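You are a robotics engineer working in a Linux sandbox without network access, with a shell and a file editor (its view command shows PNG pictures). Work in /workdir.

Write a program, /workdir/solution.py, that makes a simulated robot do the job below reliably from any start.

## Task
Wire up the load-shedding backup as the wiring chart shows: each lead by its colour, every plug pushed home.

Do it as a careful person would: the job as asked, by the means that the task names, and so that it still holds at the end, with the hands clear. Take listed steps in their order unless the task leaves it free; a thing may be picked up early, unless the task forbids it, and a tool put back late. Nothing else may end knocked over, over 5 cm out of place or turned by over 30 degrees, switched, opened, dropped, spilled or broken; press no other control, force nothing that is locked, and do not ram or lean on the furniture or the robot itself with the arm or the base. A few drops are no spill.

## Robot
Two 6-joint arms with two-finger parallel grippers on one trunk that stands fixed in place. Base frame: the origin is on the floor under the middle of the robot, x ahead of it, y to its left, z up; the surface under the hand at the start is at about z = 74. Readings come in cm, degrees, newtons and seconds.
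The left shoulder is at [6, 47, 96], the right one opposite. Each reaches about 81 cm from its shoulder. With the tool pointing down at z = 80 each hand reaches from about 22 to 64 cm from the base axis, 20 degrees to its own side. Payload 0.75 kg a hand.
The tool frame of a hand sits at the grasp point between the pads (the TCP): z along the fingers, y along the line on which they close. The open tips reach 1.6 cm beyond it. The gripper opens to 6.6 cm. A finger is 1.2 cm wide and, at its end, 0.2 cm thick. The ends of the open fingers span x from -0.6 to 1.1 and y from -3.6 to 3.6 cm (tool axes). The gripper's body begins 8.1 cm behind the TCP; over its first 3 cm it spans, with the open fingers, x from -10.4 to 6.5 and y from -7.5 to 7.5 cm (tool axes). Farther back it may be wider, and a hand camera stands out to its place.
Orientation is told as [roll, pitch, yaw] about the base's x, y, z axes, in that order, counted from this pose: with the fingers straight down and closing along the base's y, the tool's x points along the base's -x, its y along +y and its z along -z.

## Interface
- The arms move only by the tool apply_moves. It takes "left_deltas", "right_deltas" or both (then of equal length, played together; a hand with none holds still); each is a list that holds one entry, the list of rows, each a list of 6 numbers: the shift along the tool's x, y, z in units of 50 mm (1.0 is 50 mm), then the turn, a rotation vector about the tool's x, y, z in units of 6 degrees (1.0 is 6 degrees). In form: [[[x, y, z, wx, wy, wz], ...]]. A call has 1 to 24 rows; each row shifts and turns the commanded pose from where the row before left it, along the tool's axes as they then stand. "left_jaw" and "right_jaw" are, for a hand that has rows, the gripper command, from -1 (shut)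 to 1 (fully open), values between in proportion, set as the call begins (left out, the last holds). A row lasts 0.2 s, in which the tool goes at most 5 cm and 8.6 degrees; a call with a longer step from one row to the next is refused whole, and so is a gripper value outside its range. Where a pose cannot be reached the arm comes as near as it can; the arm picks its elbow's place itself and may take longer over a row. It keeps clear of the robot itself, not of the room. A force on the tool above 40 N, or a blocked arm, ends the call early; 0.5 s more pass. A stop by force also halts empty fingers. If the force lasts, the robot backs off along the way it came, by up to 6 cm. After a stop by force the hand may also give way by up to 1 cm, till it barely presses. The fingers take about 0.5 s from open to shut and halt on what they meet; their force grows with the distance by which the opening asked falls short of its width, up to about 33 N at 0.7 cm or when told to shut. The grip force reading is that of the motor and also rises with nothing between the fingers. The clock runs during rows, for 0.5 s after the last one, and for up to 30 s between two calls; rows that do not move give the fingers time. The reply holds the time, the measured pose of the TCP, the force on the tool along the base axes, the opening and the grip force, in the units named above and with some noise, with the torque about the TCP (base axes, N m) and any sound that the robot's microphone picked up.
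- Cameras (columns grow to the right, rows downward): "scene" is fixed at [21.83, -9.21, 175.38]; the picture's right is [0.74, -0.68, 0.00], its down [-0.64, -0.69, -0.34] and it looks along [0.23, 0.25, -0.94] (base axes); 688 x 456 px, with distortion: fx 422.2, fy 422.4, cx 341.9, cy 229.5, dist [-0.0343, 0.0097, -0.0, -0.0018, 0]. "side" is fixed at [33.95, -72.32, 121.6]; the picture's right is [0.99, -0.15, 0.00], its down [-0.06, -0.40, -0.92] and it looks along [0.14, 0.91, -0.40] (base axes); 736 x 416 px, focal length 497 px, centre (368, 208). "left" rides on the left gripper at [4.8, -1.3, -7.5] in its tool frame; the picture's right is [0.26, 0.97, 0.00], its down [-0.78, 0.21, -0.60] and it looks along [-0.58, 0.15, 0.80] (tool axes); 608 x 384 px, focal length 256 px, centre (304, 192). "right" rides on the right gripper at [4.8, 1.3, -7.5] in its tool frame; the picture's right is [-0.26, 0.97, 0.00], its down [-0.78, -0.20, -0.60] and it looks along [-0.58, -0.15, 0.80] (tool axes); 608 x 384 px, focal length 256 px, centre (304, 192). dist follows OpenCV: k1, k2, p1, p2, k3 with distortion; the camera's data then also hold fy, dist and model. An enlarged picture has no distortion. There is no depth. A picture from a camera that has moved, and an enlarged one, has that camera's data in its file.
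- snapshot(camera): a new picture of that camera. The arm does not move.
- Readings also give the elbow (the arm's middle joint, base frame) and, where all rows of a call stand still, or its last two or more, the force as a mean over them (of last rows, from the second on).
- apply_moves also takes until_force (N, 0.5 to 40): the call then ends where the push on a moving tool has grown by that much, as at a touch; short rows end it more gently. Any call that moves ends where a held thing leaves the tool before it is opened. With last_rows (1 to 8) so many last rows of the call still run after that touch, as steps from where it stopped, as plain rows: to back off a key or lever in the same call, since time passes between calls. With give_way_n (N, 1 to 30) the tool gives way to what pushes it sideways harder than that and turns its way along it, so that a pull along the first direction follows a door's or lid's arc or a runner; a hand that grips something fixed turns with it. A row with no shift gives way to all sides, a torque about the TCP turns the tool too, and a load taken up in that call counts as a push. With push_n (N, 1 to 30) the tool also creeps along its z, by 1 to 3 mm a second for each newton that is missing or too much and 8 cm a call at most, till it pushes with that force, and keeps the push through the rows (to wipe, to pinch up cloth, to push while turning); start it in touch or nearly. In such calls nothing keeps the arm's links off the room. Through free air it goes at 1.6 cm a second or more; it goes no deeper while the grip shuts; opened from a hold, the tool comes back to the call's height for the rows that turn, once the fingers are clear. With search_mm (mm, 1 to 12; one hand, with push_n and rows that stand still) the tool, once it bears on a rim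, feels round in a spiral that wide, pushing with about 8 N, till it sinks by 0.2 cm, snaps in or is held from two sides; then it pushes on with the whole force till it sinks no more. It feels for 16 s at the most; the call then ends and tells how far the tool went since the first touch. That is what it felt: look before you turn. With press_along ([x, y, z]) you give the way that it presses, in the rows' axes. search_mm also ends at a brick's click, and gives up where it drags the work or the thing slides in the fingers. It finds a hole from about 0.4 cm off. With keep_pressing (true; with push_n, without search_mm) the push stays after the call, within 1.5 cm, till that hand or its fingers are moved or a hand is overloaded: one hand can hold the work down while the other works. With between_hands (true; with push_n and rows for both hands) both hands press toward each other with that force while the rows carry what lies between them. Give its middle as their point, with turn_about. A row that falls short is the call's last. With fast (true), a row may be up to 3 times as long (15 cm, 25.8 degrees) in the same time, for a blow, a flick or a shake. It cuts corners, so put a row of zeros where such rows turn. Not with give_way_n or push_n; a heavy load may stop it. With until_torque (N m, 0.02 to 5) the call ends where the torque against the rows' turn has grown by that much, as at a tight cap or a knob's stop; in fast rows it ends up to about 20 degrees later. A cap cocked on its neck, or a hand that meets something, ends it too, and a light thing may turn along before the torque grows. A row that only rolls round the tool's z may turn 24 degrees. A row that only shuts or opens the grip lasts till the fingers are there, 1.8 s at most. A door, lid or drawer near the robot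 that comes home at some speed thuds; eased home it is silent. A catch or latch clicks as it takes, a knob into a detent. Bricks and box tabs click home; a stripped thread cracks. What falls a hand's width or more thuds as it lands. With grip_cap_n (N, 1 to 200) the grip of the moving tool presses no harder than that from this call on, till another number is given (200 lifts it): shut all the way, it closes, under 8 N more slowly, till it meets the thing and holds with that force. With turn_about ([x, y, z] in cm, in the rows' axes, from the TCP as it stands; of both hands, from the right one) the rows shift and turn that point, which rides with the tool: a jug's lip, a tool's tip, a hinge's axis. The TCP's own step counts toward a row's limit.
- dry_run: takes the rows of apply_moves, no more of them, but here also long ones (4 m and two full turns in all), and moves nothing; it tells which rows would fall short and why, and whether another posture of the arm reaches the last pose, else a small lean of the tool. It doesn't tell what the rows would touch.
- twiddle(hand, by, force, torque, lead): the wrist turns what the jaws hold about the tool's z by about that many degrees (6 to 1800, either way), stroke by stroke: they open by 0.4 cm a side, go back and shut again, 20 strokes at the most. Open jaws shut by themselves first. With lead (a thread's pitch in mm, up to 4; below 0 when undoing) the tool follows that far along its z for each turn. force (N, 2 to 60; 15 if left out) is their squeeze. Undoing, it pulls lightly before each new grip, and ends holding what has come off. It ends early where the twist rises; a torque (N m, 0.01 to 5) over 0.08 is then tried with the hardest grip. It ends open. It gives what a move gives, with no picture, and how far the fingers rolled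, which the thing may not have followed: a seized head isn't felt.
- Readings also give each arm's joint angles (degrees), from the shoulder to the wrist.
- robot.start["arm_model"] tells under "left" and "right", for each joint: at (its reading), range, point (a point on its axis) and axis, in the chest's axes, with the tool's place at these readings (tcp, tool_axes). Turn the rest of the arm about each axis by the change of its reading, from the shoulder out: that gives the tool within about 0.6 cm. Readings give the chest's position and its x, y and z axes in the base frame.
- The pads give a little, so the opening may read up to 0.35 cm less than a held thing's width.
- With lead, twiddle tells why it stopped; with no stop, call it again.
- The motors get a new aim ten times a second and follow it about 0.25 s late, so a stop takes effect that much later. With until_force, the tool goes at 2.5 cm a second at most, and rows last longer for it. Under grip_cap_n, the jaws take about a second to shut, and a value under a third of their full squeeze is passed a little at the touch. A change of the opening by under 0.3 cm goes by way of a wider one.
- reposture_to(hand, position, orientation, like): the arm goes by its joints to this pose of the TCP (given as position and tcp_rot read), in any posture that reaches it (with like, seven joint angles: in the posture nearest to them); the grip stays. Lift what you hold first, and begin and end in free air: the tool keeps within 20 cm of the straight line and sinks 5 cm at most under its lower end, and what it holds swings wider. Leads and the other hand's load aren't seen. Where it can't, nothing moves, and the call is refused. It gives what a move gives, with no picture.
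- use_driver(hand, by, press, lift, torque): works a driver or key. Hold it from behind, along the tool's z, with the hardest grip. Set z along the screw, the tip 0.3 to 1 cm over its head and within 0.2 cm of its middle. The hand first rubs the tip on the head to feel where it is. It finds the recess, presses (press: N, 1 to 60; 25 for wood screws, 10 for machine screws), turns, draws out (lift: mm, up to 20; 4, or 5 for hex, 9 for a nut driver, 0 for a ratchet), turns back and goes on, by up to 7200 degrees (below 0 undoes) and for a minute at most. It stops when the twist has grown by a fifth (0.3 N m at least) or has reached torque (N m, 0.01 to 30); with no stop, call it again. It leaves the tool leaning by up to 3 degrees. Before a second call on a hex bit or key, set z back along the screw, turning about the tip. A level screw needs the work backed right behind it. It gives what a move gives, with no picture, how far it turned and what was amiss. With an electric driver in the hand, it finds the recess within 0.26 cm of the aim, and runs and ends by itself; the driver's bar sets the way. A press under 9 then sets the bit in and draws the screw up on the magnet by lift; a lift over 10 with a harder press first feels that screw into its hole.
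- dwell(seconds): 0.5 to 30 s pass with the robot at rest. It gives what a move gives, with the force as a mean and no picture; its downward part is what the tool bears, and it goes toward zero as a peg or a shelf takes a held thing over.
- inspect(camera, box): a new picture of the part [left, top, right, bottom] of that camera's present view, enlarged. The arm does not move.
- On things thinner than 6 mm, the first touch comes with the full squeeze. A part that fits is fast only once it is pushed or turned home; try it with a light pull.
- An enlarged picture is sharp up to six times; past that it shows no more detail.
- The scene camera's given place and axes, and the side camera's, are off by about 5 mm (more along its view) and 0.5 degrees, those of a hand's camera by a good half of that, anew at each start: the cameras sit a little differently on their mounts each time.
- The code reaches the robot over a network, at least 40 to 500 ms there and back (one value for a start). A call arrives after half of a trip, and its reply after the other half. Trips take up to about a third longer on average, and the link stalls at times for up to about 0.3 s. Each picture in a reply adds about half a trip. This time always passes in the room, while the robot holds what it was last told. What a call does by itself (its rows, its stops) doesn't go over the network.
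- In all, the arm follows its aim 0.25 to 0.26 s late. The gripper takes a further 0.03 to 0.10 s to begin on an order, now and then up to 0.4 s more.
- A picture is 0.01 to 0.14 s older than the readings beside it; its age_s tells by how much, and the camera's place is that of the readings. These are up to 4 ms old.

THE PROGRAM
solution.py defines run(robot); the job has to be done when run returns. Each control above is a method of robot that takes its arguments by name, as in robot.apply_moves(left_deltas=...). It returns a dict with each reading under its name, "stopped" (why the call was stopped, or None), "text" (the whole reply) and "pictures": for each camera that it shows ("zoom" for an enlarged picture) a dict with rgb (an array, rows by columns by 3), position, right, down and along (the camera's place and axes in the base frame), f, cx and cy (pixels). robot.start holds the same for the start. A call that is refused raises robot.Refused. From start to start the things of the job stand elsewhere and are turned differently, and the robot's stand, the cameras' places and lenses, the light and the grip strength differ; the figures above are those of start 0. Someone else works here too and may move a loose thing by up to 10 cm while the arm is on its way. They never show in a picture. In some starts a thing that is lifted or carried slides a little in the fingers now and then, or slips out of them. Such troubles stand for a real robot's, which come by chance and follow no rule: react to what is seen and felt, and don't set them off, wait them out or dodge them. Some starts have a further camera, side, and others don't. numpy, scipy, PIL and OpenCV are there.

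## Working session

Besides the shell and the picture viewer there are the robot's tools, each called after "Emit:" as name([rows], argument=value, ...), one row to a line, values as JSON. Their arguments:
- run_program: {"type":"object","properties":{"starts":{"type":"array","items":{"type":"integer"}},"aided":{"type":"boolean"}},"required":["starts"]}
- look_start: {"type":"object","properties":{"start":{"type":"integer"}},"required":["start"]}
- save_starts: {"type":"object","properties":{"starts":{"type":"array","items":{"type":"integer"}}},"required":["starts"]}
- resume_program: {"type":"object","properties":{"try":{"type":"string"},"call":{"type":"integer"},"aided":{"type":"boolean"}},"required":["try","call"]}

Start 0 reads:
time_s: 0.0
left_position: [42.52, 34.98, 107.41]
left_tcp_rot: [0.2, 0.7, -0.1]
left_contact_force: [0.0, 0.0, -0.1]
left_ft_torque: [0.0, -0.04, 0.02]
left_gripper_width: 6.6
left_grasp_force: 0.1
left_joint angles: [18.2, 5.4, 0.0, 80.6, 0.1, 94.7, 18.1]
left_elbow: [14.32, 44.32, 125.31]
right_position: [34.8, -6.38, 97.84]
right_tcp_rot: [-0.7, 0.5, 0.0]
right_contact_force: [0.1, 0.8, 0.1]
right_ft_torque: [0.03, 0.01, 0.0]
right_gripper_width: 6.6
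right_grasp_force: 0.2
right_joint angles: [54.7, 30.0, 0.0, 62.4, 0.0, 88.5, 54.6]
right_elbow: [17.58, -30.62, 119.0]
chest position: [0.03, 0.0, 96.0]
chest axes: [[1.0, 0.0, 0.0], [0.0, 1.0, 0.0], [0.0, 0.0, 1.0]]
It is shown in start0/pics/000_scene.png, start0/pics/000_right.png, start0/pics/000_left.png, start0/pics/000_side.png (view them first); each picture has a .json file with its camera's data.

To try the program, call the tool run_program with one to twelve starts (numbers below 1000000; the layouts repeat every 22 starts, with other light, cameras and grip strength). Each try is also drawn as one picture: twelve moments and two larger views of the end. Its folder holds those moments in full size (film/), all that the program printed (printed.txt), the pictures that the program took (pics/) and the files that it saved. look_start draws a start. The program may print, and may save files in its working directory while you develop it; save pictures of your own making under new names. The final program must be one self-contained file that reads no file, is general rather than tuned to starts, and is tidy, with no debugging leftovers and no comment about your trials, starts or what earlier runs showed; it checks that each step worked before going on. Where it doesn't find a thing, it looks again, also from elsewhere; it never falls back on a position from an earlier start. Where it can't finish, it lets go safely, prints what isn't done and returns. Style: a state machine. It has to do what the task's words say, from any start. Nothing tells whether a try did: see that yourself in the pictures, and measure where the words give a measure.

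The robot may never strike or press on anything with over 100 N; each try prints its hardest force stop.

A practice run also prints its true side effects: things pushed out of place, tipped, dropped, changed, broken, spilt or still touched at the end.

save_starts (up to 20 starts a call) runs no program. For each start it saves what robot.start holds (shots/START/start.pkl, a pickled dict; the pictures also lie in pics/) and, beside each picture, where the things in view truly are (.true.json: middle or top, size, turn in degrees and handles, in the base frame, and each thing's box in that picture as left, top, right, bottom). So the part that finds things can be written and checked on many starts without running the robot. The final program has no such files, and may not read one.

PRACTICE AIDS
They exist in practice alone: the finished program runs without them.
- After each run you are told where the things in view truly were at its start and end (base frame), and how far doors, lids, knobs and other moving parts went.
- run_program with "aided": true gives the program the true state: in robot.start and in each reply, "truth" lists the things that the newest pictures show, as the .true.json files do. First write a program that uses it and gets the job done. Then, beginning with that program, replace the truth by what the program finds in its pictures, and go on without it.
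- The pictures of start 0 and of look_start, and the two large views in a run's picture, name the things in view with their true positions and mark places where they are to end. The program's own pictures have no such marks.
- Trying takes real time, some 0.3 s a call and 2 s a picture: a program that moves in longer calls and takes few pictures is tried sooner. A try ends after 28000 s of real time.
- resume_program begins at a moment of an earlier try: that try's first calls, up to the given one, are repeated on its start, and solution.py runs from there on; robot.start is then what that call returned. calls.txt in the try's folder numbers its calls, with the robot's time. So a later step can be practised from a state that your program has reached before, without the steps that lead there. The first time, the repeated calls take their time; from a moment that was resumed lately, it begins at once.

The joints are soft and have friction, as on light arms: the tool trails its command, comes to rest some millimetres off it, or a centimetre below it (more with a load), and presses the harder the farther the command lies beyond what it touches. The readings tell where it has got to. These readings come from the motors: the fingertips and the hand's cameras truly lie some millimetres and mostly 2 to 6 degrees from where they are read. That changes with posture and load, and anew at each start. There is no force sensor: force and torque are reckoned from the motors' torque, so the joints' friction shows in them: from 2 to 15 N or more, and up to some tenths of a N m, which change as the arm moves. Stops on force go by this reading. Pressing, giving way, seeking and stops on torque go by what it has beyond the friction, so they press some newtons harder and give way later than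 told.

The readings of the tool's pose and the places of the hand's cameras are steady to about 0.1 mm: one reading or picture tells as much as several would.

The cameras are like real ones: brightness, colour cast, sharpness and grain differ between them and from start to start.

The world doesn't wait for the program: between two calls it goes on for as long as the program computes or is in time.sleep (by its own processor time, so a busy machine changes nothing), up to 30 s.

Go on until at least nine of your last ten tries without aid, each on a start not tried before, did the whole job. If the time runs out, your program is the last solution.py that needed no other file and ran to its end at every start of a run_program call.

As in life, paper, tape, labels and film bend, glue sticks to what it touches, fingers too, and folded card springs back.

```bash
cd /workdir; ls -laR . | head -60; cat start0/pics/*.json; nproc; free -g; python3 -V; python3 -c "import cv2, numpy, scipy; print(cv2.__version__, numpy.__version__, scipy.__version__)"
```

```text
.:
total 16
drwxr-xr-x  4 agent agent 4096 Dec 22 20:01 .
drwxr-xr-x 22 root  root  4096 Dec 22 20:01 ..
drwxr-xr-x  2 agent agent 4096 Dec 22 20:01 pics
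drwxr-xr-x  3 agent agent 4096 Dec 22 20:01 start0

./pics:
total 8
drwxr-xr-x 2 agent agent 4096 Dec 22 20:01 .
drwxr-xr-x 4 agent agent 4096 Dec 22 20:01 ..

./start0:
total 12
drwxr-xr-x 3 agent agent 4096 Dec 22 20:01 .
drwxr-xr-x 4 agent agent 4096 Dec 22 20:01 ..
drwxr-xr-x 2 agent agent 4096 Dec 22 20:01 pics

./start0/pics:
total 1692
drwxr-xr-x 2 agent agent   4096 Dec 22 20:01 .
drwxr-xr-x 3 agent agent   4096 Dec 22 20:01 ..
-rw-r--r-- 1 agent agent    194 Jan  1  1970 000_left.json
-rw-r--r-- 1 agent agent 353272 Jan  1  1970 000_left.png
-rw-r--r-- 1 agent agent    197 Jan  1  1970 000_right.json
-rw-r--r-- 1 agent agent 347589 Jan  1  1970 000_right.png
-rw-r--r-- 1 agent agent    272 Jan  1  1970 000_scene.json
-rw-r--r-- 1 agent agent 499593 Jan  1  1970 000_scene.png
-rw-r--r-- 1 agent agent    194 Jan  1  1970 000_side.json
-rw-r--r-- 1 agent agent 500677 Jan  1  1970 000_side.png
{"position": [37.88, 33.7, 115.01], "right": [-0.2555, 0.9667, 0.0055], "down": [0.7824, 0.2035, 0.5886], "along": [0.5679, 0.1546, -0.8084], "f": 255.9, "cx": 304.0, "cy": 192.0, "age_s": 0.03}{"position": [29.92, -4.94, 105.24], "right": [0.2547, 0.9669, -0.0148], "down": [0.7808, -0.1966, 0.593], "along": [0.5704, -0.1626, -0.8051], "f": 255.9, "cx": 304.0, "cy": 192.0, "age_s": 0.047}{"position": [21.83, -9.21, 175.38], "right": [0.7372, -0.6757, 0.0], "down": [-0.6358, -0.6937, -0.3383], "along": [0.2286, 0.2494, -0.941], "f": 422.2, "cx": 341.9, "cy": 229.5, "fy": 422.4, "dist": [-0.0343, 0.0097, -0.0, -0.0018, 0], "model": "radial", "age_s": 0.085}{"position": [33.95, -72.32, 121.6], "right": [0.9884, -0.1518, 0.0], "down": [-0.0607, -0.3952, -0.9166], "along": [0.1391, 0.906, -0.3998], "f": 496.7, "cx": 368.0, "cy": 208.0, "age_s": 0.05}2
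               total        used        free      shared  buff/cache   available
Mem:               3           0           3           0           0           3
Swap:              0           0           0
Python 3.13.15
4.12.0 2.3.5 1.16.1
```

View /workdir/start0/pics/000_scene.png

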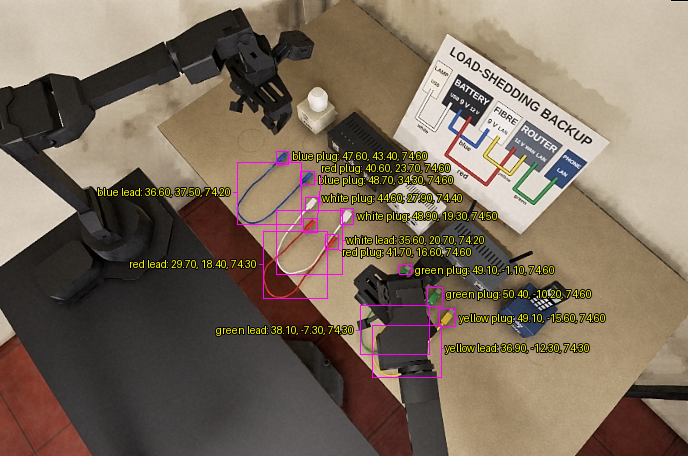

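View /workdir/start0/pics/000_right.png

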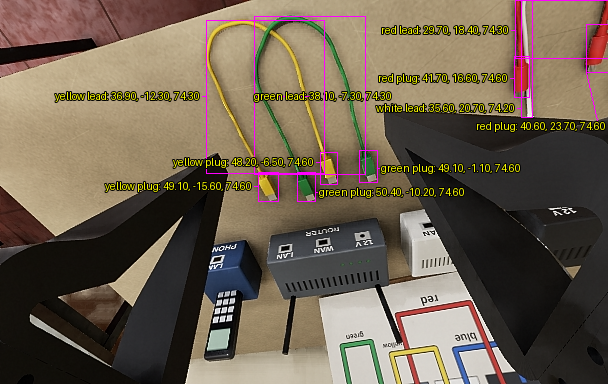

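View /workdir/start0/pics/000_left.png

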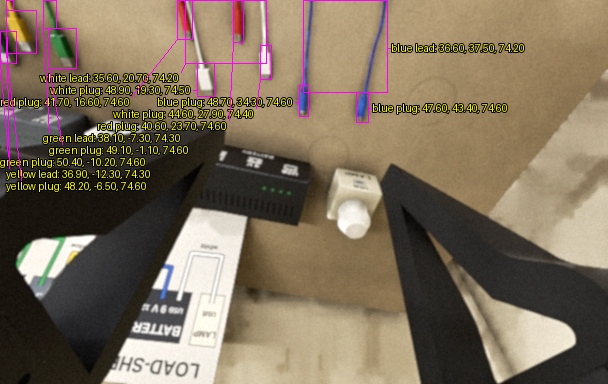

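View /workdir/start0/pics/000_side.png

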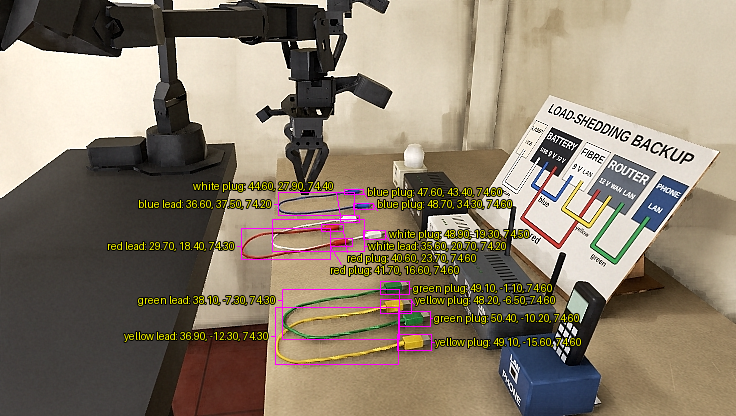

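Emit:
save_starts(starts=[0,1,2,3,4,5,6,7,8,9,10,11,12,13,14,15,16,17,18,19])

```text
shots/0: start.pkl, pics/000_scene.true.json, pics/000_right.true.json, pics/000_left.true.json, pics/000_side.true.json
shots/1: start.pkl, pics/000_scene.true.json, pics/000_right.true.json, pics/000_left.true.json, pics/000_side.true.json
shots/2: start.pkl, pics/000_scene.true.json, pics/000_right.true.json, pics/000_left.true.json, pics/000_side.true.json
shots/3: start.pkl, pics/000_scene.true.json, pics/000_right.true.json, pics/000_left.true.json, pics/000_side.true.json
shots/4: start.pkl, pics/000_scene.true.json, pics/000_right.true.json, pics/000_left.true.json, pics/000_side.true.json
shots/5: start.pkl, pics/000_scene.true.json, pics/000_right.true.json, pics/000_left.true.json, pics/000_side.true.json
shots/6: start.pkl, pics/000_scene.true.json, pics/000_right.true.json, pics/000_left.true.json, pics/000_side.true.json
shots/7: start.pkl, pics/000_scene.true.json, pics/000_right.true.json, pics/000_left.true.json, pics/000_side.true.json
shots/8: start.pkl, pics/000_scene.true.json, pics/000_right.true.json, pics/000_left.true.json, pics/000_side.true.json
shots/9: start.pkl, pics/000_scene.true.json, pics/000_right.true.json, pics/000_left.true.json, pics/000_side.true.json
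shots/10: start.pkl, pics/000_scene.true.json, pics/000_right.true.json, pics/000_left.true.json, pics/000_side.true.json
shots/11: start.pkl, pics/000_scene.true.json, pics/000_right.true.json, pics/000_left.true.json, pics/000_side.true.json
shots/12: start.pkl, pics/000_scene.true.json, pics/000_right.true.json, pics/000_left.true.json, pics/000_side.true.json
shots/13: start.pkl, pics/000_scene.true.json, pics/000_right.true.json, pics/000_left.true.json, pics/000_side.true.json
shots/14: start.pkl, pics/000_scene.true.json, pics/000_right.true.json, pics/000_left.true.json, pics/000_side.true.json
shots/15: start.pkl, pics/000_scene.true.json, pics/000_right.true.json, pics/000_left.true.json, pics/000_side.true.json
shots/16: start.pkl, pics/000_scene.true.json, pics/000_right.true.json, pics/000_left.true.json, pics/000_side.true.json
shots/17: start.pkl, pics/000_scene.true.json, pics/000_right.true.json, pics/000_left.true.json, pics/000_side.true.json
shots/18: start.pkl, pics/000_scene.true.json, pics/000_right.true.json, pics/000_left.true.json, pics/000_side.true.json
shots/19: start.pkl, pics/000_scene.true.json, pics/000_right.true.json, pics/000_left.true.json, pics/000_side.true.json
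```

Emit:
save_starts(starts=[20,21,22,23])

```text
shots/20: start.pkl, pics/000_scene.true.json, pics/000_right.true.json, pics/000_left.true.json, pics/000_side.true.json
shots/21: start.pkl, pics/000_scene.true.json, pics/000_right.true.json, pics/000_left.true.json, pics/000_side.true.json
shots/22: start.pkl, pics/000_scene.true.json, pics/000_right.true.json, pics/000_left.true.json, pics/000_side.true.json
shots/23: start.pkl, pics/000_scene.true.json, pics/000_right.true.json, pics/000_left.true.json, pics/000_side.true.json
```

```bash
cd /workdir; ls shots/0 shots/0/pics; cat shots/0/pics/000_scene.true.json; echo; python3 -c "
import pickle
d=pickle.load(open('shots/0/start.pkl','rb'))
for k,v in d.items():
    if k=='pictures':
        for c,p in v.items():
            print(c,{a:(b if a!='rgb' else b.shape) for a,b in p.items()})
    else: print(k,repr(v))
"
```

```text
shots/0:
pics
start.pkl

shots/0/pics:
000_left.json
000_left.png
000_left.true.json
000_right.json
000_right.png
000_right.true.json
000_scene.json
000_scene.png
000_scene.true.json
000_side.json
000_side.png
000_side.true.json
{"time_s": 0.0, "things": [{"name": "blue lead", "centre": [36.6, 37.5, 74.2], "corners": [[29.8, 39.8, 74.2], [30.2, 33.9, 74.2], [46.6, 34.0, 74.6], [45.5, 43.2, 74.6]], "top_z": 74.6, "box": [237, 162, 301, 224]}, {"name": "blue plug", "centre": [47.6, 43.4, 74.6], "size": [1.2, 1.2, 4.6], "yaw": -83.0, "tilt": 90, "foot_top_z": [74.0, 75.2], "box": [276, 151, 288, 164]}, {"name": "blue plug", "centre": [48.7, 34.3, 74.6], "size": [1.2, 1.2, 4.6], "yaw": -83.0, "tilt": 90, "foot_top_z": [74.0, 75.2], "box": [300, 171, 314, 184]}, {"name": "white lead", "centre": [35.6, 20.7, 74.2], "corners": [[28.7, 22.4, 74.2], [29.4, 17.0, 74.2], [46.8, 18.7, 74.5], [42.7,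 27.6, 74.4]], "top_z": 74.5, "box": [276, 210, 342, 274]}, {"name": "white plug", "centre": [44.6, 27.9, 74.4], "size": [1.4, 0.9, 4.4], "yaw": -81.0, "tilt": 90, "foot_top_z": [74.0, 74.9], "box": [305, 197, 318, 210]}, {"name": "white plug", "centre": [48.9, 19.3, 74.5], "size": [1.7, 1.0, 4.6], "yaw": -75.0, "tilt": 90, "foot_top_z": [74.0, 75.0], "box": [340, 208, 353, 224]}, {"name": "red lead", "centre": [29.7, 18.4, 74.3], "corners": [[23.2, 20.8, 74.2], [23.7, 14.4, 73.9], [39.6, 16.2, 74.6], [38.4, 23.5, 74.6]], "top_z": 74.6, "box": [263, 231, 327, 298]}, {"name": "red plug", "centre": [40.6, 23.7, 74.6], "size": [1.2, 1.2, 4.6], "yaw": -85.0, "tilt": 90, "foot_top_z": [73.9, 75.3], "box": [303, 218, 317, 232]}, {"name": "red plug", "centre": [41.7, 16.6, 74.6], "size": [1.2, 1.2, 4.6], "yaw": -77.0, "tilt": 90, "foot_top_z": [74.0, 75.2], "box": [325, 234, 338, 249]}, {"name": "green lead", "centre": [38.1, -7.3, 74.3], "corners": [[31.3, -5.2, 74.4], [33.1, -11.6, 74.5], [48.2, -10.5, 74.6], [46.8, -1.4, 74.6]], "top_z": 74.6, "box": [360, 305, 429, 354]}, {"name": "green plug", "centre": [49.1, -1.1, 74.6], "size": [1.5, 1.3, 5.0], "yaw": -82.0, "tilt": 90, "foot_top_z": [74.0, 75.3], "box": [399, 264, 411, 274]}, {"name": "green plug", "centre": [50.4, -10.2, 74.6], "size": [1.5, 1.3, 5.0], "yaw": -82.0, "tilt": 90, "foot_top_z": [74.0, 75.3], "box": [427, 287, 442, 306]}, {"name": "yellow lead", "centre": [36.9, -12.3, 74.3], "corners": [[30.7, -9.7, 74.2], [30.7, -16.2, 74.2], [46.8, -15.9, 74.6], [45.9, -6.7, 74.6]], "top_z": 74.6, "box": [372, 325, 441, 377]}, {"name": "yellow plug", "centre": [48.2, -6.5, 74.6], "size": [1.5, 1.3, 5.0], "yaw": -84.0, "tilt": 90, "foot_top_z": [74.0, 75.3]}, {"name": "yellow plug", "centre": [49.1, -15.6, 74.6], "size":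 [1.5, 1.3, 5.0], "yaw": -84.0, "tilt": 90, "foot_top_z": [74.0, 75.3], "box": [439, 308, 455, 326]}]}
stopped None
text 'time_s: 0.0\nleft_position: [42.52, 34.98, 107.41]\nleft_tcp_rot: [0.2, 0.7, -0.1]\nleft_contact_force: [0.0, 0.0, -0.1]\nleft_ft_torque: [0.0, -0.04, 0.02]\nleft_gripper_width: 6.6\nleft_grasp_force: 0.1\nleft_joint angles: [18.2, 5.4, 0.0, 80.6, 0.1, 94.7, 18.1]\nleft_elbow: [14.32, 44.32, 125.31]\nright_position: [34.8, -6.38, 97.84]\nright_tcp_rot: [-0.7, 0.5, 0.0]\nright_contact_force: [0.1, 0.8, 0.1]\nright_ft_torque: [0.03, 0.01, 0.0]\nright_gripper_width: 6.6\nright_grasp_force: 0.2\nright_joint angles: [54.7, 30.0, 0.0, 62.4, 0.0, 88.5, 54.6]\nright_elbow: [17.58, -30.62, 119.0]\nchest position: [0.03, 0.0, 96.0]\nchest axes: [[1.0, 0.0, 0.0], [0.0, 1.0, 0.0], [0.0, 0.0, 1.0]]'
time_s 0.0
left_position [42.52, 34.98, 107.41]
left_tcp_rot [0.2, 0.7, -0.1]
left_contact_force [0.0, 0.0, -0.1]
left_ft_torque [0.0, -0.04, 0.02]
left_gripper_width 6.6
left_grasp_force 0.1
left_joint angles [18.2, 5.4, 0.0, 80.6, 0.1, 94.7, 18.1]
left_elbow [14.32, 44.32, 125.31]
right_position [34.8, -6.38, 97.84]
right_tcp_rot [-0.7, 0.5, 0.0]
right_contact_force [0.1, 0.8, 0.1]
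right_ft_torque [0.03, 0.01, 0.0]
right_gripper_width 6.6
right_grasp_force 0.2
right_joint angles [54.7, 30.0, 0.0, 62.4, 0.0, 88.5, 54.6]
right_elbow [17.58, -30.62, 119.0]
chest position [0.03, 0.0, 96.0]
chest axes [[1.0, 0.0, 0.0], [0.0, 1.0, 0.0], [0.0, 0.0, 1.0]]
scene {'position': array([ 21.83,  -9.21, 175.38]), 'right': array([ 0.7372, -0.6757,  0.    ]), 'down': array([-0.6358, -0.6937, -0.3383]), 'along': array([ 0.2286,  0.2494, -0.941 ]), 'f': 422.2, 'cx': 341.9, 'cy': 229.5, 'fy': 422.4, 'dist': array([-0.0343,  0.0097, -0.    , -0.0018,  0.    ]), 'model': 'radial', 'age_s': 0.085, 'rgb': (456, 688, 3)}
right {'position': array([ 29.92,  -4.94, 105.24]), 'right': array([ 0.2547,  0.9669, -0.0148]), 'down': array([ 0.7808, -0.1966,  0.593 ]), 'along': array([ 0.5704, -0.1626, -0.8051]), 'f': 255.9, 'cx': 304.0, 'cy': 192.0, 'age_s': 0.047, 'rgb': (384, 608, 3)}
left {'position': array([ 37.88,  33.7 , 115.01]), 'right': array([-0.2555,  0.9667,  0.0055]), 'down': array([0.7824, 0.2035, 0.5886]), 'along': array([ 0.5679,  0.1546, -0.8084]), 'f': 255.9, 'cx': 304.0, 'cy': 192.0, 'age_s': 0.03, 'rgb': (384, 608, 3)}
side {'position': array([ 33.95, -72.32, 121.6 ]), 'right': array([ 0.9884, -0.1518,  0.    ]), 'down': array([-0.0607, -0.3952, -0.9166]), 'along': array([ 0.1391,  0.906 , -0.3998]), 'f': 496.7, 'cx': 368.0, 'cy': 208.0, 'age_s': 0.05, 'rgb': (416, 736, 3)}
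arm_model {'left': {'at': [18.19, 5.45, 0.0, 80.56, 0.06, 94.72, 18.07], 'range': [[-175.0, 175.0], [-104.0, 70.0], [0.0, 0.0], [2.0, 178.0], [-175.0, 175.0], [-105.0, 126.0], [-175.0, 175.0]], 'point': [[6.0, 47.0, -4.8], [6.0, 47.0, 0.0], [6.0, 47.0, 0.0], [14.34, 44.26, 29.3], [33.29, 38.03, 30.69], [42.77, 34.92, 31.39], [42.64, 34.95, 20.92]], 'axis': [[0.0, 0.0, -1.0], [0.3122, 0.95, 0.0], [0.0, 0.0, 0.0], [0.3122, 0.95, 0.0], [-0.9477, 0.3114, -0.0697], [0.3123, 0.95, -0.0011], [0.0123, -0.0029, 0.9999]], 'slides': [False, False, False, False, False, False, False], 'tcp': [42.53, 34.97, 11.42], 'tool_axes': [[-0.9999, 0.0015, 0.0115], [0.0015, 1.0, 0.0029], [-0.0115, 0.0029, -0.9999]]}, 'right': {'at': [54.67, 29.97, 0.0, 62.41, 0.02, 88.54, 54.6], 'range': [[-175.0, 175.0], [-104.0, 70.0], [0.0, 0.0], [2.0, 178.0], [-175.0, 175.0], [-105.0, 126.0], [-175.0, 175.0]], 'point': [[6.0, -47.0, -4.81], [6.0, -47.0, 0.0], [6.0, -47.0, 0.0], [17.65, -30.57, 23.01], [29.21, -14.26, 22.18], [34.98, -6.11, 21.77], [34.88, -6.25, 11.3]], 'axis': [[0.0, 0.0, 1.0], [-0.8158, 0.5783, 0.0], [0.0, 0.0, 0.0], [-0.8158, 0.5783, 0.0], [0.5778, 0.8151, -0.0415], [-0.8158, 0.5783, 0.0004], [-0.0096, -0.0129, -0.9999]], 'slides': [False, False, False, False, False, False, False], 'tcp': [34.8, -6.37, 1.8], 'tool_axes': [[-1.0, -0.0004, 0.0088], [-0.0005, 0.9999, -0.0129], [-0.0088, -0.0129, -0.9999]]}}
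```

```bash
cd /workdir; mkdir -p tmp; cat > tmp/mont.py <<'E'
import sys,cv2,numpy as np
def mont(ims,cols,out,scale=1):
    h=max(i.shape[0] for i in ims); w=max(i.shape[1] for i in ims)
    rows=(len(ims)+cols-1)//cols
    M=np.zeros((rows*h,cols*w,3),np.uint8)
    for k,i in enumerate(ims):
        M[(k//cols)*h:(k//cols)*h+i.shape[0],(k%cols)*w:(k%cols)*w+i.shape[1]]=i
    if scale!=1: M=cv2.resize(M,None,fx=scale,fy=scale,interpolation=cv2.INTER_AREA if scale<1 else cv2.INTER_CUBIC)
    cv2.imwrite(out,M)
if __name__=='__main__':
    out=sys.argv[1]; cols=int(sys.argv[2]); sc=float(sys.argv[3])
    ims=[]
    for f in sys.argv[4:]:
        i=cv2.imread(f); cv2.putText(i,f[-34:],(3,14),0,0.45,(255,0,255),1); ims.append(i)
    mont(ims,cols,out,sc)
E
python3 tmp/mont.py tmp/m1.png 3 1 shots/{0,1,2,3,4,5,6,7,8}/pics/000_scene.png
python3 tmp/mont.py tmp/m2.png 3 1 shots/{9,10,11,12,13,14,15,16,17}/pics/000_scene.png
python3 tmp/mont.py tmp/m3.png 3 1 shots/{18,19,20,21,22,23}/pics/000_scene.png
ls shots/*/pics/000_side.png | wc -l
```

```text
24
```

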